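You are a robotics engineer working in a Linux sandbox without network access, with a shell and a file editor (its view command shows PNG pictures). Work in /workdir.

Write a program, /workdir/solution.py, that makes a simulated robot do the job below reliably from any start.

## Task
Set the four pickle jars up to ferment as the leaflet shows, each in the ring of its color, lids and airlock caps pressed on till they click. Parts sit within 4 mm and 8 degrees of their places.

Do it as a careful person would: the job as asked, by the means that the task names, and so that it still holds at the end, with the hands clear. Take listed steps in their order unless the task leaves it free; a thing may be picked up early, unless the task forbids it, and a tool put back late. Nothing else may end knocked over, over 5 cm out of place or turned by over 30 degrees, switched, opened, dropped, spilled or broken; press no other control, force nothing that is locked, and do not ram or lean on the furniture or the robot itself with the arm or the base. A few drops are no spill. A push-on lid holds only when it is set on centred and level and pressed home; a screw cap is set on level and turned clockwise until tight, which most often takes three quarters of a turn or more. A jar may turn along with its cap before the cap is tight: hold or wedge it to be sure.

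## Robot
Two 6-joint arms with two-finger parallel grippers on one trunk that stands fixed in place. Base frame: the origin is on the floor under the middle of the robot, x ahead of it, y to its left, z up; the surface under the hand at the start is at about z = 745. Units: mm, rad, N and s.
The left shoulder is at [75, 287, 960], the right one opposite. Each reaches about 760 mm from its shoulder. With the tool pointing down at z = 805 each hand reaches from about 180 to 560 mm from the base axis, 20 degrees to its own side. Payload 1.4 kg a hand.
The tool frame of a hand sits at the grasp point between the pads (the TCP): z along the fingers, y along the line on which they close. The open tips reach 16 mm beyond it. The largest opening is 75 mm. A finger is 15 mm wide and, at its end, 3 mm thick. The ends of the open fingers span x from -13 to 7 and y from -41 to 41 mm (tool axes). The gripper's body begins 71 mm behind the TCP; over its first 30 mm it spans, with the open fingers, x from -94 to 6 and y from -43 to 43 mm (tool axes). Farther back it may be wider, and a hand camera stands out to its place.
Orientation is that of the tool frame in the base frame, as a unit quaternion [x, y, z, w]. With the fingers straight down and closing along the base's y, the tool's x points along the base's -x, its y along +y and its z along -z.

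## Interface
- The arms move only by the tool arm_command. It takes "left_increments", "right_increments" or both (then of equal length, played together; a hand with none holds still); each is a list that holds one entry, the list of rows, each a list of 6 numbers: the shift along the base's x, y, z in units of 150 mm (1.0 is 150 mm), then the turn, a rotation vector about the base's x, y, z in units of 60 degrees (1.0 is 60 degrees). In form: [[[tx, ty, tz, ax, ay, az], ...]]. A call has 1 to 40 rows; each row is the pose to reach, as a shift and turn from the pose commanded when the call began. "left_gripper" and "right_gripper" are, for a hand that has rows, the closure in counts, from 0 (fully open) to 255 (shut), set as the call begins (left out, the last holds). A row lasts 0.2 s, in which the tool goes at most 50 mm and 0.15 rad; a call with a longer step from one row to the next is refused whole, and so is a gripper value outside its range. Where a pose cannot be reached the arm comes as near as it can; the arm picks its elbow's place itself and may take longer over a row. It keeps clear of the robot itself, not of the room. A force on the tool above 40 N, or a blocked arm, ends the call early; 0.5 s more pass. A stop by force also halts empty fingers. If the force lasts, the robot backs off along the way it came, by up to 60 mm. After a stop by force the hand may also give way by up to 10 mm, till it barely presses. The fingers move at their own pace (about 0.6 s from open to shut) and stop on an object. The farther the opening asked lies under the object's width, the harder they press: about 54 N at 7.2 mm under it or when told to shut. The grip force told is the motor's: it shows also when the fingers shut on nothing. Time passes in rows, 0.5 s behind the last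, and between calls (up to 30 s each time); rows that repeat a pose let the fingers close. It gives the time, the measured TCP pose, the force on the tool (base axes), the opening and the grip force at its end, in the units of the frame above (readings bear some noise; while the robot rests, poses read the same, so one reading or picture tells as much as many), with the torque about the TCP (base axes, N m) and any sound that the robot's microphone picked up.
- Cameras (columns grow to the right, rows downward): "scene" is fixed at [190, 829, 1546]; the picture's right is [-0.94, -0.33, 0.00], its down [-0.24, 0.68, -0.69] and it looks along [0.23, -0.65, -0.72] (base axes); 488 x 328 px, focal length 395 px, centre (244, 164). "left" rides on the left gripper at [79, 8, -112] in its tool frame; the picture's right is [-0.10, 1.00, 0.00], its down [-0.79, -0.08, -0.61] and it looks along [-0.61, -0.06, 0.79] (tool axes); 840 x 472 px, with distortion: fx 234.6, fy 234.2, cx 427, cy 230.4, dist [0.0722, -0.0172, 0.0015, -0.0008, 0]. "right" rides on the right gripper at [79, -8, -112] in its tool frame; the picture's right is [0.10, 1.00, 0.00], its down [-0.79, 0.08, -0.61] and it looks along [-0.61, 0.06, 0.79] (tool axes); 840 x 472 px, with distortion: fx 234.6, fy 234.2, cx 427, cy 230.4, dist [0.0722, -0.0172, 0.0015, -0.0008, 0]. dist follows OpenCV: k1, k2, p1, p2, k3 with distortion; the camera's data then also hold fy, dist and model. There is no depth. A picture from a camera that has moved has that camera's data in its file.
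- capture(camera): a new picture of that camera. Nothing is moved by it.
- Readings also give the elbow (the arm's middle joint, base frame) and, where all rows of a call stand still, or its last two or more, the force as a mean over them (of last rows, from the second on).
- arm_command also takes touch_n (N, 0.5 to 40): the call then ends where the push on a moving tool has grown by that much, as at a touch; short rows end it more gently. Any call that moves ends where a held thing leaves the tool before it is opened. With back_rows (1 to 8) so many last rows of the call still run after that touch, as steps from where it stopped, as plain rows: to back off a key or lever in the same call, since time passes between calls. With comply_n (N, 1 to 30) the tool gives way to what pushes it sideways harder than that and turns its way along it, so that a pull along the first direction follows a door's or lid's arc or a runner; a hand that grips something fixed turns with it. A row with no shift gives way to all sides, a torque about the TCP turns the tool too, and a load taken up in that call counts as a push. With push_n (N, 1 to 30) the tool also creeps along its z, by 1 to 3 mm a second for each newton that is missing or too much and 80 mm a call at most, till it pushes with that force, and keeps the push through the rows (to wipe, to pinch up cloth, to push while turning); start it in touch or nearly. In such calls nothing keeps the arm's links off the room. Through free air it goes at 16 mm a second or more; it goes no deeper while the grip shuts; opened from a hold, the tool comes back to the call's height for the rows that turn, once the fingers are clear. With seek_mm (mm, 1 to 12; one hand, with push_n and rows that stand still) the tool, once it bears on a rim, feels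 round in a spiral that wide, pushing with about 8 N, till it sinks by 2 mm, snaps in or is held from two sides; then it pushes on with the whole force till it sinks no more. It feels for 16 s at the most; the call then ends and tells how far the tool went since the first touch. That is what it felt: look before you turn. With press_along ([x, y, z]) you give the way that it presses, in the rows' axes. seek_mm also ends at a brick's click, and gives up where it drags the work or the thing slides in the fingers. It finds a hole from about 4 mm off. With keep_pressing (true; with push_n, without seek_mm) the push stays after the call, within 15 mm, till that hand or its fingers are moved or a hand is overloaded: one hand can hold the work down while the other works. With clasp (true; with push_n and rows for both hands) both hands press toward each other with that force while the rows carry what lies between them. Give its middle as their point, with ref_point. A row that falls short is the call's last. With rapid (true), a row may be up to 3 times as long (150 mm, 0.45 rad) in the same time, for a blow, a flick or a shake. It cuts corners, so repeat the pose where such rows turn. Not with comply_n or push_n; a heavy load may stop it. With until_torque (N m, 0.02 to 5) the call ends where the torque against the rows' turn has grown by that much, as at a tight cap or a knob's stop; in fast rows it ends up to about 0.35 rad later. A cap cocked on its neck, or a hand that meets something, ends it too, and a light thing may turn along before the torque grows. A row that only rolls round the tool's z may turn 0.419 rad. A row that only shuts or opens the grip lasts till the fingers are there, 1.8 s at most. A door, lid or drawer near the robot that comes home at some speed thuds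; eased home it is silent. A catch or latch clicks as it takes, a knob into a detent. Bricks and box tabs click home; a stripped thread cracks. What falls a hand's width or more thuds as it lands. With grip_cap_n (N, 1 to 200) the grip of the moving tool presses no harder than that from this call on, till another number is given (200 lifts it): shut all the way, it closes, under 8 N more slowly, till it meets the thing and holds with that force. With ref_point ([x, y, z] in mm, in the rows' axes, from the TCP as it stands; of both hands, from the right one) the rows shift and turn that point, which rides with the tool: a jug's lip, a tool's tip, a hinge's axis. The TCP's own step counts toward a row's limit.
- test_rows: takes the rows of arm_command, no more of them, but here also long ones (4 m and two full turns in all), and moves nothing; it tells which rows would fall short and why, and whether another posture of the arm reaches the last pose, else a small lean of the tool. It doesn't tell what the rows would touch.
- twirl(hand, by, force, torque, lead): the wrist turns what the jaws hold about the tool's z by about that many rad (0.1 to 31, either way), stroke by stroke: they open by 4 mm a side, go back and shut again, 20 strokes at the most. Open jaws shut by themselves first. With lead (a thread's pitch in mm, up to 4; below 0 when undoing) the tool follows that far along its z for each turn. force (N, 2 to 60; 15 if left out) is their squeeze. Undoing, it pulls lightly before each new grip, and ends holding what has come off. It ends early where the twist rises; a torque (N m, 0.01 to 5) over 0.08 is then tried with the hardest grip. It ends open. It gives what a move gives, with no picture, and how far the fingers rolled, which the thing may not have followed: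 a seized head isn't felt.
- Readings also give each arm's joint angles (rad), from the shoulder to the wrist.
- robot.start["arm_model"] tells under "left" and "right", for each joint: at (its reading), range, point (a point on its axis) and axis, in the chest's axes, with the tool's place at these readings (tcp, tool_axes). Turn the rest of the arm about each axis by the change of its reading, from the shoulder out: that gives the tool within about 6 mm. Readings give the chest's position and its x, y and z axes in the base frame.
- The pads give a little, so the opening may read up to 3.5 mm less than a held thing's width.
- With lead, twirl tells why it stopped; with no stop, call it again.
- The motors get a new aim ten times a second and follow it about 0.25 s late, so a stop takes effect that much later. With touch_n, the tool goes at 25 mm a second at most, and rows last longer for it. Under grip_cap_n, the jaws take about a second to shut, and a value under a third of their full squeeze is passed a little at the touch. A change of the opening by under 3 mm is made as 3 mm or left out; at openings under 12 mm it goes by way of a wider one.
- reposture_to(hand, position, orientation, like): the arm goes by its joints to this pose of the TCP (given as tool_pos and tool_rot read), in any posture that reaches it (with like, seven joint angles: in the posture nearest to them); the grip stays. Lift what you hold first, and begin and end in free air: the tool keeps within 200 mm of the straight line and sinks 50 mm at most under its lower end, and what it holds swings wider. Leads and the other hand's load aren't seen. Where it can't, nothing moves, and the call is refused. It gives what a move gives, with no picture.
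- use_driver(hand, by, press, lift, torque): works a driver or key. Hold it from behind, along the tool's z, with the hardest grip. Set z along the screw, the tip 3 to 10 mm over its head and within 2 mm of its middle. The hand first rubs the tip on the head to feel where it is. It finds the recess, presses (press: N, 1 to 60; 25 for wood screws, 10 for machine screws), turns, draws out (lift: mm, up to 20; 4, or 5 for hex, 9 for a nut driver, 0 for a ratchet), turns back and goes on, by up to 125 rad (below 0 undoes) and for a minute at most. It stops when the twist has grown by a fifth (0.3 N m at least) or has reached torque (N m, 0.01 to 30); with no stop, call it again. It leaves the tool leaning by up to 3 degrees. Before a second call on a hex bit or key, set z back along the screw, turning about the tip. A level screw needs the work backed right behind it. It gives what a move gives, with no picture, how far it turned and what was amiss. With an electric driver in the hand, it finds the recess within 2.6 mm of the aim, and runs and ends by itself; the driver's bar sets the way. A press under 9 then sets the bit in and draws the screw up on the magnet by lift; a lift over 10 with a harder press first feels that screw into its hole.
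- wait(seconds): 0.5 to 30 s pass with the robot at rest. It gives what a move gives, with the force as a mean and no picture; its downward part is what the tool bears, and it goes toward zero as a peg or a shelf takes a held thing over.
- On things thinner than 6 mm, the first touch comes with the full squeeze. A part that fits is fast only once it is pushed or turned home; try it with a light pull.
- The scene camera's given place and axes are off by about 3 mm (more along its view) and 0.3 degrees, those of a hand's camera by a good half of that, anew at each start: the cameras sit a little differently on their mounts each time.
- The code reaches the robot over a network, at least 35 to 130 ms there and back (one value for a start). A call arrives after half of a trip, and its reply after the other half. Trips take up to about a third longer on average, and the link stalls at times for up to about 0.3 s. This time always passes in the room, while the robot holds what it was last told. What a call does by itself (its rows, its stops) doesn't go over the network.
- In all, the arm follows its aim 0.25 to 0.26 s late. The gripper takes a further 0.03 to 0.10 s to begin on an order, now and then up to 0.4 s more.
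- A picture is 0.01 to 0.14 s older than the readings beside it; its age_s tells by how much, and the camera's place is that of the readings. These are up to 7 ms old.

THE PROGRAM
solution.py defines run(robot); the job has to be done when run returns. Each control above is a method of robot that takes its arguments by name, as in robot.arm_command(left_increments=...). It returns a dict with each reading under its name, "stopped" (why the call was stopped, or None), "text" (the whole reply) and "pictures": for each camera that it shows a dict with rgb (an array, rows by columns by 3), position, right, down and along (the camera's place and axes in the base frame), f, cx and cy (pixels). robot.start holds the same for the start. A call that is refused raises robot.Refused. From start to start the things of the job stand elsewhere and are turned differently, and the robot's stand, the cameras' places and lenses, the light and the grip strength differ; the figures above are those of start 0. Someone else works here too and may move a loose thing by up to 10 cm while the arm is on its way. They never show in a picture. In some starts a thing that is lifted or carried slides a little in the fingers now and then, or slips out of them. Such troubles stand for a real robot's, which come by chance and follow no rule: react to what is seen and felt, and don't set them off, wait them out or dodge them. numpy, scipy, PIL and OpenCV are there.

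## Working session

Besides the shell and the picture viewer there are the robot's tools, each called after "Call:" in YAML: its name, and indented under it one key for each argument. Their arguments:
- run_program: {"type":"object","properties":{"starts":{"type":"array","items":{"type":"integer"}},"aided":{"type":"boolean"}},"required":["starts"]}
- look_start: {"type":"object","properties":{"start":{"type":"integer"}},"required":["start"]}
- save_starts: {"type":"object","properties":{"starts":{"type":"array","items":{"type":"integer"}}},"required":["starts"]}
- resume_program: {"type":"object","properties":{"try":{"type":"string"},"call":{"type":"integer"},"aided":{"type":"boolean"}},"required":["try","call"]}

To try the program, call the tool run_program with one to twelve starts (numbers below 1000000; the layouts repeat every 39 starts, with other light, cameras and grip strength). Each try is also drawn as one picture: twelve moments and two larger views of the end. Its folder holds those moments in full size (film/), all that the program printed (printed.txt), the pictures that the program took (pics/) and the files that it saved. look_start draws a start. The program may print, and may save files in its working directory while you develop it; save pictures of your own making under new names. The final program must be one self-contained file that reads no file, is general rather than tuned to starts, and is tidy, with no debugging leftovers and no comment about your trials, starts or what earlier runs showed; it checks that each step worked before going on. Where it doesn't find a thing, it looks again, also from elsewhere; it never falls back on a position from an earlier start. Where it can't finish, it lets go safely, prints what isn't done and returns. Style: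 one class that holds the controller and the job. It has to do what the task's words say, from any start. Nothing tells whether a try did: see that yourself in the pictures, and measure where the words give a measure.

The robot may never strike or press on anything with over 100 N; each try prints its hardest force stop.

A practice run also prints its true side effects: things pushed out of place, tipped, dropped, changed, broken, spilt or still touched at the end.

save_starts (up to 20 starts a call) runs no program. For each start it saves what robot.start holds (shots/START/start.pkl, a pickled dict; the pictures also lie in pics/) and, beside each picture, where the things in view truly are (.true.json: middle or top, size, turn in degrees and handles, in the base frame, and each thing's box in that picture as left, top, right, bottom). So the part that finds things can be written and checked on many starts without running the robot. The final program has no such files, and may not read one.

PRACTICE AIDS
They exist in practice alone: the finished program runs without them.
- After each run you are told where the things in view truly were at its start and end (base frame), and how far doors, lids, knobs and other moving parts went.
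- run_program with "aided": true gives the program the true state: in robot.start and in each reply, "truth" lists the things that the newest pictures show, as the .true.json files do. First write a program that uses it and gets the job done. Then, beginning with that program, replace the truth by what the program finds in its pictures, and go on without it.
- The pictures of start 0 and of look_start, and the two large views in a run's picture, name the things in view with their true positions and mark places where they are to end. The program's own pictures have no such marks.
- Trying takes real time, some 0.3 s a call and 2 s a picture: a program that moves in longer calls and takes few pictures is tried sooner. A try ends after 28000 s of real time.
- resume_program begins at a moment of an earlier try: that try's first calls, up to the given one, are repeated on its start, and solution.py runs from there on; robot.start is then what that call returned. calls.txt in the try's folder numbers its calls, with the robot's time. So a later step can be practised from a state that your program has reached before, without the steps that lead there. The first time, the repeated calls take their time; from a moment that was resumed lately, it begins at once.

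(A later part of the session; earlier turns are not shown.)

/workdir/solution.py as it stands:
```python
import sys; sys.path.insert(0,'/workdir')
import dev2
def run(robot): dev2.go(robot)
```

```bash
cd /workdir && cut -c1-230 runs/020_start25/log.txt | head -120
```

```text
0 SURVEY 
WORLD 48 n 20 caddy [435.5  50.7 744.5] [0, 0, 0, 0] l(505,-240,768;0|74/81) l(402,-93,765;15|72/81) l(369,-244,768;0|72/78) l(573,-143,764;13|66/79) c(350,-177,761;0|95/82) c(301,-106,761;0|97/79) c(282,-195,761;0|91/76) c(577,-3
48 FETCH jar left [383.5 432.2 804.2] tilt 0 lean 21 w60 gap 14.0 t=79 cpu=45
    sight 51 [ 0.1 -0.9  0.1] 0.9deg [57]
    down miss [ 0.2 -0.3  0.6]
    width 59.2
54 DELIVER jar orange left lean 21 drop 0 gap 14.0
    load 59 [-0.5 -0.8  0.7] 0.6deg goal [-0.9  0.2  0. ] off [-2.6  0.7 22.8] tilt 0.4 [59, 71]
    load 62 [ 0.1  0.3 -0.5] 0.1deg goal [0.2 0.  0. ] off [ 0.1  0.5 26.5] tilt 0.3 [58, 64]
    down miss [ 0.1 -0.1  1.3]
      push z-0.8 F [0.8 0.9 9.5] xy [-0.6 -0.5] tilt 0.2
      push z+1.0 F [ 7.4 -3.8  4.1] xy [ 0.2 -0.4] tilt 0.3
    pressed True
    sits 69 True [61] [-0.4  0.8  1.2] 0.4deg
69 FETCH jar left [526.2 366.7 804.1] tilt 0 lean 13 w60 gap 12.8 t=147 cpu=47
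    sight 72 [-0.7 -1.2  0.2] 0.4deg [54]
    down miss [1.3 0.6 0. ]
    width 59.2
75 DELIVER jar green left lean 13 drop 0 gap 14.0
    load 80 [ 0.9 -2.7 -0.8] 1.1deg goal [ 0.7 -0.8  0.1] off [-1.1  0.7 22.5] tilt 1.7 [54, 57]
    load 83 [-0.3  0.6  0.4] 0.3deg goal [ 0.2 -0.1  0. ] off [-2.  -1.  28.2] tilt 0.1 [53, 57]
    load 86 [ 0.3 -0.9 -0.4] 0.5deg goal [ 0. -0.  0.] off [ 1.3  0.5 27.6] tilt 0.5 [54, 57]
    down miss [-1.   0.2  0.7]
      push z-0.8 F [ 0.8 -0.5 10.8] xy [-0.7  0. ] tilt 0.1
      push z+0.3 F [0.7 1.9 3.9] xy [-0.6  0.2] tilt 0.2
    pressed True
    sits 93 True [62] [0.4 1.  0.1] 0.8deg
93 FETCH jar left [551.7 280.1 804.1] tilt 1 lean 13 w60 gap 14.0 t=192 cpu=51
    sight 96 [-0.3 -0.9  0. ] 0.4deg [63]
    down miss [ 1.9 -0.3  4.3]
    width 58.8
99 DELIVER jar yellow left lean 14 drop 0 gap 13.8
    load 104 [-0.3 -1.3 -0.8] 0.4deg goal [-0.6 -0.  -0. ] off [-1.3  0.4 22.6] tilt 0.6 [55, 61]
    load 107 [ 0.2 -0.1 -0. ] 0.2deg goal [ 0.1 -0.  -0.1] off [ 0.2 -0.7 28.4] tilt 0.4 [55, 59]
    down miss [-0.5  0.7  0.4]
      push z-0.6 F [1.7 1.3 9.5] xy [-0.6  0.3] tilt 0.3
      push z+0.3 F [-3.2  4.5  2.2] xy [-0.1  0.3] tilt 0.4
    pressed True
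    sits 114 True [61] [ 1.3  0.4 -0.1] 0.9deg
114 FETCH jar left [508.3 484.9 803.8] tilt 1 lean 13 w60 gap 14.0 t=231 cpu=53
    sight 117 [-0.1 -0.5  0. ] 1.2deg [51]
    down miss [-0.5  0.   0.2]
    width 59.2
120 DELIVER jar purple left lean 13 drop 0 gap 14.0
    load 125 [ 0.2 -1.4  0.4] 0.9deg goal [0.3 0.2 0.1] off [-0.5 -1.2 24.7] tilt 0.6 [53, 56]
    load 128 [-0.5  0.6  0.1] 0.6deg goal [0.2 0.4 0.1] off [-1.8  1.3 27.8] tilt 0.7 [54, 60]
    load 131 [ 1.  -0.9 -0.6] 0.7deg goal [ 0.2 -0.2 -0.1] off [-0.3  1.  27.8] tilt 0.4 [54, 59]
    down miss [ 0.7 -0.1  0.7]
      push z-0.4 F [ 3.7 -0.6 11.5] xy [ 0.1 -0.3] tilt 0.1
      push z+0.4 F [-1.   2.7  3.1] xy [ 0.7 -0.3] tilt 0.2
    pressed True
    sits 138 True [60] [0.2 1.3 0.9] 0.9deg
138 FETCH weight left [381.2 229.8 768.5] tilt 0 lean 21 w16 gap 14.0 t=276 cpu=58
    sight 141 [ 0.1 -0.   0. ] 0.2deg [72]
    down miss [ 0.5 -0.1  0.4]
    width 14.3
144 DELIVER weight orange left lean 21 drop 0 gap 3.8
    load 149 [-0.2 -0.3  1. ] 0.8deg goal [ 1.1 -1.2 -0.1] off [-2.3  1.5 38.3] tilt 1.3 [68, 58]
    load 152 [-0.  -0.1 -0. ] 1.2deg goal [ 0.1 -0.2  0. ] off [-0.1 -0.1 41.1] tilt 1.3 [66, 58]
    down miss [0.5 0.  3.6]
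      push z+2.2 F [ 3.6 -1.5  0.3] xy [-0.3 -0. ] tilt 0.5
      push z+2.5 F [-1.   1.1 -2.5] xy [-0.4  0.2] tilt 0.4
    pressed True
    sits 159 True [67] [0.3 0.8 0.7] 2.3deg
159 FETCH weight left [316.1 289.3 768.4] tilt 0 lean 13 w16 gap 14.0 t=315 cpu=62
    sight 162 [0.7 0.  0. ] 0.2deg [73]
    down miss [ 0.6 -1.2  0.5]
    width 14.5
165 DELIVER weight green left lean 13 drop 0 gap 3.6
    load 170 [-0.4 -0.7  1.6] 1.7deg goal [-1.3  0.6 -0. ] off [-0.3 -0.5 34.3] tilt 2.0 [66, 60]
    down miss [-0.9 -0.1  3.2]
      push z+2.3 F [ 7.2 -2.5 10.5] xy [-1.3  0. ] tilt 0.3
      push z+2.9 F [ 4.2 -2.6  6.1] xy [-1.1  0.2] tilt 0.4
    pressed True
    sits 177 True [60] [-1.6 -0.1  2.8] 1.5deg
177 FETCH weight left [384.6 319.5 768.4] tilt 0 lean 13 w16 gap 14.0 t=348 cpu=66
    sight 180 [ 0.4 -0.1  0. ] 0.0deg [72]
    down miss [-0.6 -0.4 -0.5]
    width 14.5
183 DELIVER weight yellow left lean 13 drop 0 gap 3.6
    load 188 [-0.6 -0.5  2.2] 3.3deg goal [-1.4  0.3 -0.2] off [ 1.2 -1.7 39.9] tilt 3.0 [67, 62]
    load 191 [ 0.  -0.1 -0.2] 0.6deg goal [-0.4  0.2  0. ] off [-0.1  0.7 36.7] tilt 0.3 [68, 60]
    down miss [ 0.  -0.1  4.3]
      push z+2.4 F [ 3.2 -1.9 11.5] xy [-1.7  0.4] tilt 0.3
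      push z+3.0 F [ 4.4 -2.2  6.3] xy [-1.4  0.5] tilt 0.3
    pressed True
    sits 198 True [61] [-0.5  1.1  1.1] 1.6deg
198 FETCH weight left [292.5 363.9 768.4] tilt 0 lean 13 w16 gap 14.0 t=385 cpu=70
    sight 201 [ 0.7  0.1 -0. ] 0.4deg [73]
    down miss [-1.6 -0.4  0.7]
    width 14.5
204 DELIVER weight purple left lean 13 drop 0 gap 3.6
    load 209 [-0.3  0.5  1.8] 1.1deg goal [-0.4  0.5  0.1] off [-0.2 -0.2 39.9] tilt 0.9 [70, 53]
    down miss [-0.7  0.4  2.5]
      push z+1.8 F [ 3.4 -0.9 11.3] xy [-1.2  0.2] tilt 0.4
      push z+2.2 F [1.1 0.6 5.3] xy [-0.9  0.2] tilt 0.3
    pressed True
    sits 216 True [57] [-0.7  0.3  2.5] 0.9deg
216 FETCH lid left [401.8 -93.3 765. ] tilt 15 lean 13 w25 gap 7.1 t=420 cpu=73
    sight 220 [-0.   0.3  0. ] 0.1deg [66]
    down miss [ 0.2  1.6 -1.5]
    width 23.9
223 DELIVER lid green left lean 13 drop 0 gap 6.0
!! Setback: right hand out of reach, approached as far as the arm can
224 SURVEY 
!! Setback: it found no way there; nothing moved
224 SURVEY 
!! Setback: it found no way there; nothing moved
224 SURVEY 
!! Setback: it found no way there; nothing moved
224 SURVEY 
!! Setback: it found no way there; nothing moved
224 SURVEY 
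!! Setback: it found no way there; nothing moved
224 SURVEY 
!! Setback: it found no way there; nothing moved
224 SURVEY 
!! Setback: it found no way there; nothing moved
!! Setback: it found no way there; nothing moved
224 PUT DOWN
```

```bash
cd /workdir && grep -n "" runs/020_start18/log.txt | cut -c1-330 | sed -n '58,90p'
```

```text
58:145 DELIVER weight orange left lean 21 drop 0 gap 3.3
59:    load 150 [-1.  -0.3  1. ] 1.0deg goal [ 0.2 -0.5 -0.3] off [-2.   0.1 37.8] tilt 0.3 [65, 61]
60:    load 153 [ 0.3 -0.4 -0.2] 0.8deg goal [ 0.2 -0.4 -0.2] off [-1.6  0.6 34.4] tilt 0.9 [63, 59]
61:    load 156 [0.2 0.6 0. ] 0.4deg goal [ 0.2  0.4 -0.1] off [ 0.4  0.4 38.8] tilt 0.3 [64, 59]
62:    down miss [0.  0.5 3.9]
63:      push z+2.0 F [1.4 0.8 7.2] xy [-0.4  0.3] tilt 0.3
64:      push z+2.8 F [-2.6  3.4  4.1] xy [0.1 0.2] tilt 0.5
65:    pressed True
66:    sits 163 True [62] [0.5 1.  0.4] 1.3deg
67:163 FETCH weight left [529.5 293.5 768.5] tilt 0 lean 13 w16 gap 14.0 t=314 cpu=59
68:    sight 166 [-0.2 -0.6 -0. ] 0.1deg [66]
69:    down miss [-0.6  0.2 -0.4]
70:    width 15.0
71:169 DELIVER weight green left lean 13 drop 0 gap 3.6
72:    load 174 [0.6 0.9 1.2] 1.7deg goal [-1.5  1.1 -0.2] off [ 0.8  0.1 37.9] tilt 0.9 [65, 56]
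73:    down miss [ 0.1 -0.6  3.3]
74:      push z+2.6 F [ 4.5 -0.1  9.7] xy [ 0.  -0.6] tilt 0.2
75:      push z+3.2 F [3.1 0.3 4.8] xy [ 0.4 -0.9] tilt 0.3
76:    pressed True
77:    sits 181 True [51] [-0.8 -0.3  2.2] 1.0deg
78:181 FETCH weight left [450.6 415.1 768.4] tilt 0 lean 13 w16 gap 14.0 t=346 cpu=62
79:    sight 184 [-0.  -0.1  0. ] 0.1deg [66]
80:    down miss [ 0.4 -0.4  0.6]
81:    width 14.8
82:187 DELIVER weight yellow left lean 13 drop 0 gap 3.7
83:    load 192 [-0.5  0.3  1.1] 2.0deg goal [-1.7  0.3 -0.3] off [ 0.5 -0.7 39.7] tilt 2.0 [69, 55]
84:    down miss [-1.1  0.2  3. ]
85:      push z+2.3 F [ 4.8 -2.6 11.8] xy [-1.2  0.5] tilt 0.2
86:      push z+2.8 F [ 3.4 -0.5  8.5] xy [-0.9  0.2] tilt 0.1
87:    pressed True
88:    sits 199 True [63] [-1.2 -0.6  0.3] 2.3deg
89:199 FETCH weight left [349.9 512.9 768.5] tilt 0 lean 13 w16 gap 14.0 t=380 cpu=65
90:    sight 202 [ 0.2 -0.   0. ] 0.3deg [67]
```

```bash
cd /workdir && ls && wc -l src/* && cat build.py && cat dev2.py
```

```text
__pycache__
an1.py
an2.py
an3.py
an4.py
an5.py
anch.pkl
build.py
cols.pkl
cols2.pkl
cols3.pkl
core.py
dev.py
dev2.py
exp.py
kin.py
kin0.py
o1.txt
o2.txt
pal.py
pics
runs
selfcol.pkl
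sfm.py
shots
solution.py
src
start0
t1.py
t10.py
t11.py
t12.py
t13.py
t14.py
t15.py
t16.py
t17.py
t18.py
t19.py
t2.py
t20.py
t21.py
t22.py
t23.py
t24.py
t25.py
t26.py
t27.py
t28.py
t29.py
t3.py
t30.py
t31.py
t32.py
t33.py
t4.py
t5.py
t6.py
t7.py
t8.py
t9.py
tl.py
truthlib.py
v
w25.pkl
   14 src/00_head.py
  135 src/10_geo.py
  156 src/20_calib.py
  191 src/30_shapes.py
  190 src/40_fit.py
  343 src/50_find.py
  176 src/60_plan.py
  206 src/70_control.py
  158 src/75_look.py
   62 src/80_job.py
  164 src/85_act.py
    4 src/99_run.py
 1799 total
import glob,sys
parts=sorted(glob.glob('/workdir/src/*.py'))
txt=''.join(open(p).read() for p in parts)
open('/workdir/core.py','w').write(txt)
if 'final' in sys.argv: open('/workdir/solution.py','w').write(txt)
# dev harness: logs + snapshots round the real program
import core,pickle,time,sys,os,traceback,copy
from core import *
np.set_printoptions(precision=1,suppress=True,linewidth=200)
lean=lambda g:np.degrees(np.arctan2(np.sign(g.r[:,2]@-np.cross(g.r[:,1],UP)*-1)*np.hypot(*g.r[:2,2]),-g.r[2,2]))
class R:
    def __init__(s,r,n=0): s.r=r;s.n=n;s.start=r.start;s.Refused=r.Refused;s.truth=None
    def __getattr__(s,k):
        f=getattr(s.r,k)
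        def g(**a):
            x=f(**a);s.n+=1
            if x.get('truth'): s.truth=x['truth']
            return x
        return g
LOG=open('log.txt','w',buffering=1)
def log(*a): print(*a,file=LOG)
class D(Fermenter):
    def send(s,arm,aims,opening=None,**k):
        try: super().send(arm,aims,opening,**k)
        finally:
            ex={k:v for k,v in s.reading.items() if not k.startswith(('left','right','chest')) and k not in('text','truth','pictures','time_s') and v}
            if ex: log('    EXTRA',s.robot.n,ex)
            if s.pressing: log('      push z%+.1f F'%(arm.part.p[2]-s.pressing.p[2] if arm.part else 0),np.array(s.reading[arm.hand+'_ft_force']),'xy',(arm.part.p-s.pressing.p)[:2] if arm.part else 0,'tilt %.1f'%np.degrees(np.arccos(arm.part.r[2,2])) if arm.part else '')
    pressing=None;last=()
    def capture(s,arm):
        v=super().capture(arm);v.n=s.robot.n;s.last=(list(s.last)+[v])[-2:];return v
    def dump(s,name,**k):
        def sv(v): return {**{a:b for a,b in vars(v).items() if a not in('rgb','smooth','free','arms')},'png':cv2.imencode('.png',v.smooth,[16,1])[1],'free':cv2.imencode('.png',v.free)[1]}
        k['views']=[sv(v) for v in k['views']];pickle.dump(k,open(name+'.pkl','wb'))
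    def learn_room(s,views):
        super().learn_room(views);s.dump(f'survey{s.robot.n}',views=views,things=s.things,boards=s.boards,area=s.area);s.listing()
    def review(s,views):
        old=copy.deepcopy(s.things);super().review(views);s.dump(f'survey{s.robot.n}',views=views,things=s.things,old=old,boards=s.boards,area=s.area);s.listing()
    def listing(s):
        log('WORLD',s.robot.n,'n',len(s.things)-1,'caddy',s.caddy.p,[len(x) for x in s.stacks.values()],' '.join(f"{t.kind[0]}({middle(t)[0]:.0f},{middle(t)[1]:.0f},{middle(t)[2]:.0f};{np.degrees(np.arccos(t.r[2,2])):.0f}|{t.match*100:.0f}/{t.support*100:.0f})" for t in s.things if not t.seated))
    def step(s,kind):
        pickle.dump({k:v for k,v in vars(s).items() if k not in('robot','reading','last')},open(f'snap{s.robot.n}.pkl','wb'))
        super().step(kind)
    def survey(s):
        pickle.dump({k:v for k,v in vars(s).items() if k not in('robot','reading','last')},open(f'snap{s.robot.n}.pkl','wb'))
        log(s.robot.n,'SURVEY',sys.exc_info()[1] or '');super().survey()
    def fetch(s,arm,part,grip,pose):
        log(s.robot.n,'TAKE' if s.holder() else 'FETCH',part.kind,arm.hand,middle(part),'tilt %.0f lean %.0f w%d gap %.1f'%(np.degrees(np.arccos(part.r[2,2])),lean(grip),grip.width,getattr(pose,'gap',0)),'t=%.0f cpu=%.0f'%(s.reading['time_s'],time.process_time()))
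        super().fetch(arm,part,grip,pose);log('    width',s.opening(arm))
    def deliver(s,arm,place):
        log(s.robot.n,'DELIVER',arm.part.kind,place.goal.colour,arm.hand,'lean %.0f drop %d gap %.1f'%(lean(arm.grip),place.drop,place.gap));super().deliver(arm,place)
    def glide(s,arm,pose,top,stop):
        e=super().glide(arm,pose,top,stop)
        if stop<=0: log('    down miss',s.tool(arm)[0]-pose.p)
        return e
    def sight_part(s,arm,part):
        old=copy.deepcopy(s.things);o=Record(**vars(part));SH.clear()
        try: return super().sight_part(arm,part)
        finally: log('    sight',s.robot.n,middle(part)-middle(o),'%.1fdeg'%np.degrees(apart(part,o)[1]),SH);s.dump(f'sight{s.robot.n}',views=s.last[-2 if s.holder() else -1:],old=old,things=s.things,focus=[part])
    def sight_load(s,arm,goal):
        old=copy.deepcopy(s.things);part=arm.part;o=Record(**vars(part));g=goal.p;SH.clear()
        try: super().sight_load(arm,goal)
        finally: log('    load',s.robot.n,middle(part)-middle(o),'%.1fdeg'%np.degrees(apart(part,o)[1]),'goal',goal.p-g,'off',part.p-goal.p,'tilt %.1f'%np.degrees(np.arccos(part.r[2,2])),SH);s.dump(f'sight{s.robot.n}',views=s.last,old=old,things=s.things,focus=[part,goal.base])
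    def sits_well(s,part,colour,views):
        SH.clear();g=s.goal(part.kind,colour);ok=super().sits_well(part,colour,views);log('    sits',s.robot.n,ok,SH,FIT[0]-middle(g),'%.1fdeg'%FIT[1])
        if len(views)==2: s.dump(f'sight{s.robot.n}',views=views,things=s.things,focus=[part])
        return ok
    def press(s,arm,goal,drop):
        s.pressing=goal
        try: ok=super().press(arm,goal,drop);log('    pressed',ok);return ok
        finally: s.pressing=None
    def put_down(s,arm): log(s.robot.n,'PUT DOWN');super().put_down(arm)
SH=[];FIT=[0,0];_refit=core.refit
def refit(t,*a):
    r=_refit(t,*a);SH.append(int(r*100));FIT[:]=middle(t),np.degrees(np.arccos(min(t.r[2,2],1)));return r
core.refit=refit
def both(*a): print(*a);log('!!',*a)
core.print=both
def go(robot,snap=None,cls=D):
    f=cls(R(robot))
    if snap:
        run,n=snap;vars(f).update(pickle.load(open(f'/workdir/runs/{run}/snap{n}.pkl','rb')));f.robot.n=n
        sv=f.survey;first=[1]
        f.survey=lambda:(first.clear() if first else sv())
    try: f.run()
    except Exception: both(traceback.format_exc()[-900:])
    both('END',[len(x) for x in f.stacks.values()],'calls',f.robot.n,'t %.0f cpu %.0f'%(f.reading['time_s'],time.process_time()))
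```

```bash
cd /workdir && cat src/00_head.py src/10_geo.py src/20_calib.py
```

```text
"""Sets up the fermenting kit: jars into their rings, then weights, lids, airlocks and caps.

Lengths are in mm and angles in rad. A pose is a pair (position, rotation matrix). Every part is a
body of revolution, placed by the middle of its underside (foot) and the direction of its axis.
"""
import functools
import itertools
from types import SimpleNamespace as Record

import cv2
import numpy as np
from scipy import linalg, ndimage, sparse
from scipy.spatial.transform import Rotation

# ---------------------------------------------------------------------------------- geometry

TABLE, BOARD = 745.0, 755.0
UP = np.array([0.0, 0.0, 1.0])
SIDE = {"left": 1, "right": -1}
OTHER = {"left": "right", "right": "left"}
Q_MIN = np.array([-2.583, -1.536, 0.45, -1.536, 0.035, -2.059])
Q_MAX = np.array([3.019, 2.059, 3.054, 1.536, 3.107, 2.059])
UPPER_ARM, FOREARM, WRIST_LINK = 264.0, np.array([245.0, 0.0, 60.0]), 74.0
WRIST_TO_TCP = np.array([44.0, 0.0, 166.3])


def norm(v):
    return np.linalg.norm(v, axis=-1)


def unit(v):
    return np.asarray(v, float) / np.maximum(norm(v), 1e-9)[..., None]


def turn(axis, angle):
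    """Rotation matrices about a coordinate axis (0, 1 or 2)."""
    i, j = (axis + 1) % 3, (axis + 2) % 3
    m = np.zeros(np.shape(angle) + (3, 3))
    m[..., axis, axis] = 1
    m[..., i, i] = m[..., j, j] = np.cos(angle)
    m[..., j, i] = np.sin(angle)
    m[..., i, j] = -m[..., j, i]
    return m


SPINS = turn(2, np.radians(np.arange(0, 360, 10)))


def rot(vector):
    return Rotation.from_rotvec(vector).as_matrix()


def rotvec(matrix):
    return Rotation.from_matrix(matrix).as_rotvec()


def apply(matrix, vector):
    return (matrix @ np.asarray(vector, float)[..., None])[..., 0]


def angle_between(a, b):
    return np.arctan2(norm(np.cross(a, b)), np.sum(a * b, axis=-1))


def align(a, b):
    """The smallest rotation that takes direction a to direction b."""
    return rot(unit(np.cross(a, b) + [1e-12, 0, 0]) * angle_between(a, b))


def tool_down(yaw, pitch, bank=0.0):
    """The tool pointing down, then leaned toward the heading yaw by pitch and sideways by bank."""
    return turn(2, yaw) @ turn(1, -np.asarray(pitch)) @ turn(0, bank) @ np.diag([-1.0, 1.0, -1.0])


def arm_base(hand):
    return np.array([60.0, 300.0 * SIDE[hand], 960.0])


def chain(hand, q):
    """Shoulder, elbow, wrist pitch joint, wrist centre, TCP and tool rotation for joint angles."""
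    side, q = SIDE[hand], np.asarray(q)
    r = turn(2, -side * q[..., 0])
    shoulder = arm_base(hand) + 20 * r[..., 0]
    r = r @ turn(1, q[..., 1])
    elbow = shoulder + UPPER_ARM * r[..., 2]
    r = r @ turn(1, q[..., 2] - np.pi / 2)
    knuckle = elbow + r @ FOREARM
    r = r @ turn(1, q[..., 3])
    wrist = knuckle + WRIST_LINK * r[..., 0]
    r = r @ turn(2, side * (q[..., 4] - np.pi / 2)) @ turn(0, -side * q[..., 5]) @ turn(1, np.pi / 2)
    return shoulder, elbow, knuckle, wrist, wrist + r @ WRIST_TO_TCP, r


def forward(hand, q):
    return chain(hand, q)[4:]


def inverse(hand, p, r):
    """Joint angles for tool poses, elbow up; NaN where a pose is out of reach."""
    side, length = SIDE[hand], norm(FOREARM)
    w = p - r @ WRIST_TO_TCP - arm_base(hand)
    heading = np.arctan2(w[..., 1], w[..., 0])
    local = turn(2, -heading) @ r @ turn(1, -np.pi / 2)
    yaw = np.arcsin(np.clip(local[..., 1, 0], -1, 1))
    pitch = np.pi / 2 - np.arctan2(local[..., 0, 0], -local[..., 2, 0])
    rest = turn(2, -yaw) @ turn(1, -pitch) @ local
    roll = np.arctan2(rest[..., 2, 1], rest[..., 1, 1])
    out = np.hypot(w[..., 0], w[..., 1]) - 20 - WRIST_LINK * np.cos(pitch)
    up = w[..., 2] + WRIST_LINK * np.sin(pitch)
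    cos = (out**2 + up**2 - UPPER_ARM**2 - length**2) / (2 * UPPER_ARM * length)
    bend = np.arccos(np.where(np.abs(cos) <= 1, cos, np.nan))
    shoulder = np.arctan2(out, up) - np.arctan2(length * np.sin(bend), UPPER_ARM + length * cos)
    elbow = bend + np.arctan2(FOREARM[2], FOREARM[0])
    return np.stack([-side * heading, shoulder, elbow, pitch - shoulder - elbow + np.pi / 2,
                     side * yaw + np.pi / 2, -side * roll], -1)


def joint_room(q):
    """The least distance of any joint from its limits; negative where there is no solution."""
    return np.nan_to_num(np.minimum(q - Q_MIN, Q_MAX - q).min(-1), nan=-1.0)


def jacobian(hand, q):
    """Tool shift (mm) and turn (rad) for each radian of each joint."""
    p, r = forward(hand, q + np.vstack([np.zeros(6), 1e-5 * np.eye(6)]))
    return np.hstack([p[1:] - p[0], rotvec(r[1:] @ r[0].T)]).T / 1e-5


def project(view, points):
    """Pixels and depths of points in a hand camera's picture."""
    local = (points - view.position) @ view.rotation
    depth = np.maximum(local[..., 2], 1e-3)
    x, y = local[..., 0] / depth, local[..., 1] / depth
    k1, k2, p1, p2 = view.dist[:4]
    r2 = np.minimum(x * x + y * y, 3.9)
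    radial = 1 + r2 * (k1 + k2 * r2)
    u = x * radial + 2 * p1 * x * y + p2 * (r2 + 2 * x * x)
    v = y * radial + p1 * (r2 + 2 * y * y) + 2 * p2 * x * y
    return np.stack([u, v], -1) * view.focal + view.centre, np.where(r2 < 3.9, local[..., 2], -1.0)


def unproject(view, pixels):
    """Normalised image coordinates of pixels."""
    matrix = np.array([[view.focal[0], 0, view.centre[0]], [0, view.focal[1], view.centre[1]], [0, 0, 1]])
    stop = (cv2.TERM_CRITERIA_COUNT, 30, 0)
    pixels = np.asarray(pixels, float).reshape(-1, 1, 2)
    return cv2.undistortPointsIter(pixels, matrix, view.dist, None, None, stop)[:, 0]


# ------------------------------------------------------------------------------- calibration
# An arm's error model holds, in this order: the joints' zero offsets, their sag under gravity,
# and the shift and turn of the camera on its mount and of the arm on its stand.

BACKLASH = np.array([0.0024, 0.0014, 0.0007, 0.001, 0.0022, 0.0015])
ERROR_MEAN = np.r_[0, 0.003, 0.006, 0.005, 0, 0, 0, 0.0008, 0, 0.005, 0.015, 0,
                   -0.7, 0.3, -1.5, 0, 0, 0, 0, 0, -4, 0, -0.02, 0]
ERROR_SPREAD = np.r_[0.018, 0.009, 0.011, 0.04, 0.03, 0.05, 1e-6, 0.0005, 0.0008, 0.003, 0.007, 1e-6,
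                     1.5, 1.3, 1.8, 0.003, 0.003, 0.001, 1.2, 0.7, 2.5, 0.004, 0.009, 0.001]
VIEW_SPREAD = np.array([0.35] * 3 + [0.0012] * 3)


def gravity_torque(hand, q):
    """Rough torque (N m) that the arm's own weight puts on each joint."""
    steps = np.asarray(q)[..., None, :] + np.vstack([np.zeros(6), 1e-4 * np.eye(6)])
    shoulder, elbow, knuckle, wrist, _, r = chain(hand, steps)
    energy = 0.00981 * (0.5 * shoulder + 1.2 * elbow + 0.7 * knuckle + 1.35 * wrist + 63 * r[..., 2])[..., 2]
    return (energy[..., :1] - energy[..., 1:]) / 1e-4


def joint_error(hand, error, q, lag):
    return error[:6] + error[6:12] * gravity_torque(hand, q) - BACKLASH * np.tanh(lag / 0.005)


def true_pose(hand, error, q, lag=0.0):
    """Where the tool truly is when the motors read q and trail their command by lag."""
    p, r = forward(hand, q + joint_error(hand, error, q, lag))
    stand = rot(error[21:24])
    return arm_base(hand) + error[18:21] + apply(stand, p - arm_base(hand)), stand @ r


def motor_angles(hand, error, p, r):
    """The motor readings at which the tool truly has these poses."""
    stand = rot(error[21:24]).T
    q = inverse(hand, arm_base(hand) + apply(stand, p - arm_base(hand) - error[18:21]), stand @ r)
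    return q - joint_error(hand, error, q - error[:6], 0.0)


def camera_pose(view, error):
    """A picture's true camera pose, from the pose that the readings gave for it."""
    p0, r0 = forward(view.hand, view.q)
    p, r = true_pose(view.hand, error, view.q, view.lag)
    return (p + r @ (r0.T @ (view.told[0] - p0) + error[12:15]),
            r @ rot(error[15:18]) @ r0.T @ view.told[1])


def feature_tracks(views):
    """Texture points seen in three or more views: view index, point index, image coordinates."""
    sift = cv2.SIFT_create(1500, contrastThreshold=0.015, enable_precise_upscale=True)
    places, looks = [], []
    for view in views:
        keys, look = sift.detectAndCompute(cv2.cvtColor(view.rgb, cv2.COLOR_RGB2GRAY), view.free)
        places.append(unproject(view, [key.pt for key in keys]))
        looks.append(np.sqrt(look / look.sum(1, keepdims=True)))
    first = np.cumsum([0] + [len(p) for p in places])
    links = []
    for i, j in itertools.combinations(range(len(views)), 2):
        alike = looks[i] @ looks[j].T
        a, b = np.arange(len(alike)), alike.argmax(1)
        mutual, best = alike.argmax(0)[b] == a, alike[a, b]
        alike[a, b] = 0
        a = np.flatnonzero(mutual & (1 - best < 0.64 * (1 - alike.max(1))))
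        if len(a) >= 20:
            inlier = cv2.findEssentialMat(places[i][a], places[j][b[a]], np.eye(3), cv2.USAC_MAGSAC,
                                          0.999, 1 / views[i].focal[0])[1]
            if inlier is not None and inlier.sum() >= 20:
                a = a[inlier[:, 0] > 0]
                links.append(np.c_[first[i] + a, first[j] + b[a]])
    links = np.vstack(links)
    graph = sparse.coo_matrix((np.ones(len(links)), links.T), (first[-1], first[-1]))
    track = sparse.csgraph.connected_components(graph, directed=False)[1]
    owner = np.repeat(np.arange(len(views)), np.diff(first))
    size = np.bincount(track)
    distinct = np.bincount(np.unique(np.c_[track, owner], axis=0)[:, 0])
    keep = ((size >= 3) & (size == distinct))[track]
    return owner[keep], np.unique(track[keep], return_inverse=True)[1], np.vstack(places)[keep]


def sum_by(index, values, count):
    total = np.zeros((count,) + values.shape[1:])
    np.add.at(total, index, values)
    return total


def error_slope(view, error):
    """How a picture's camera shifts and turns with each figure of its arm's error model."""
    p, r = camera_pose(view, error)
    nudged = [camera_pose(view, error + step) for step in 1e-6 * np.eye(len(error))]
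    slope = np.array([np.r_[p1 - p, rotvec(r1 @ r.T)] for p1, r1 in nudged]).T / 1e-6
    return np.hstack([slope, 0 * slope] if view.hand == "left" else [0 * slope, slope])


def calibrate(views):
    """Bundle adjustment of both arms' error models over pictures of the still room.

    Corrects the views. Returns the models, a root of their covariance, the texture points and
    the median miss in pixels.
    """
    seen_by, point, seen_at = feature_tracks(views)
    count, n, size = point.max() + 1, len(views), len(ERROR_MEAN)
    mean = np.r_[ERROR_MEAN, ERROR_MEAN, np.zeros(6 * n)]
    spread = np.r_[ERROR_SPREAD, ERROR_SPREAD, np.tile(VIEW_SPREAD, n)]
    state = mean.copy()
    errors = {"left": state[:size], "right": state[size:2 * size]}
    gain = views[0].focal[0] / (1 + np.sum(seen_at**2, 1))**0.25

    def cameras():
        positions, rotations, slope = [], [], np.zeros((6 * n, len(state)))
        slope[:, 2 * size:] = np.eye(6 * n)
        for k, view in enumerate(views):
            error, slack = errors[view.hand], state[2 * size + 6 * k:][:6]
            p, r = camera_pose(view, error)
            slope[6 * k:6 * k + 6, :2 * size] = error_slope(view, error)
            positions.append(p + slack[:3])
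            rotations.append(rot(slack[3:]) @ r)
        return np.array(positions)[seen_by], np.array(rotations)[seen_by], slope

    for step, scale in enumerate([30, 20, 12, 8, 5, 3, 3, 2, 2, 1.5, 1.5, 1.5, 1.5, 1.5]):
        origin, axes, slope = cameras()
        if step in (0, 3, 6):
            ray = unit(apply(axes, np.c_[seen_at, np.ones(len(point))]))
            across = np.eye(3) - ray[:, :, None] * ray[:, None, :]
            points = apply(np.linalg.pinv(sum_by(point, across, count)), sum_by(point, apply(across, origin), count))
        arm = points[point] - origin
        local = apply(axes.transpose(0, 2, 1), arm)
        depth = np.maximum(local[:, 2:], 20)
        miss = (local[:, :2] / depth - seen_at) * gain[:, None]
        weight = (local[:, 2] > 20) / (1 + (norm(miss) / scale)**2) / 0.5
        by_local = np.concatenate([np.broadcast_to(np.eye(2), (len(point), 2, 2)),
                                   -(local[:, :2] / depth)[..., None]], 2)
        by_point = (by_local * (gain * weight / depth[:, 0])[:, None, None]) @ axes.transpose(0, 2, 1)
        by_camera = np.concatenate([-by_point, np.cross(by_point, arm[:, None])], 2)
        residual = miss * weight[:, None]
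        point_h = sum_by(point, by_point.transpose(0, 2, 1) @ by_point, count)
        point_g = sum_by(point, apply(by_point.transpose(0, 2, 1), residual), count)
        point_h += np.eye(3) / (30 + 0.3 * norm(points - [400, 0, 900]))[:, None, None]**2
        mixed = np.zeros((n, 6, count, 3))
        mixed[seen_by, :, point] = by_camera.transpose(0, 2, 1) @ by_point
        point_inverse = np.linalg.inv(point_h)
        reduce = np.einsum("aipj,pjk->aipk", mixed, point_inverse).reshape(6 * n, -1)
        mixed = mixed.reshape(6 * n, -1)
        h = sparse.block_diag(list(sum_by(seen_by, by_camera.transpose(0, 2, 1) @ by_camera, n))).toarray()
        g = sum_by(seen_by, apply(by_camera.transpose(0, 2, 1), residual), n).ravel()
        h, g, slope = h - reduce @ mixed.T, g - reduce @ point_g.ravel(), slope * spread
        covariance = np.linalg.inv(slope.T @ h @ slope + np.eye(len(state)))
        change = -covariance @ (slope.T @ g + (state - mean) / spread)
        state += change * spread
        points -= apply(point_inverse, point_g + (mixed.T @ slope @ change).reshape(-1, 3))
    sound = np.bincount(point, norm(miss) < 1, count) >= 3
    for view, slack in zip(views, state[2 * size:].reshape(-1, 6)):
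        p, r = camera_pose(view, errors[view.hand])
        view.position, view.rotation = p + slack[:3], rot(slack[3:]) @ r
    doubt = spread[:2 * size, None] * np.linalg.cholesky(covariance[:2 * size, :2 * size])
    return Record(errors=errors, doubt=doubt, points=points[sound], miss=np.median(norm(miss)))
```

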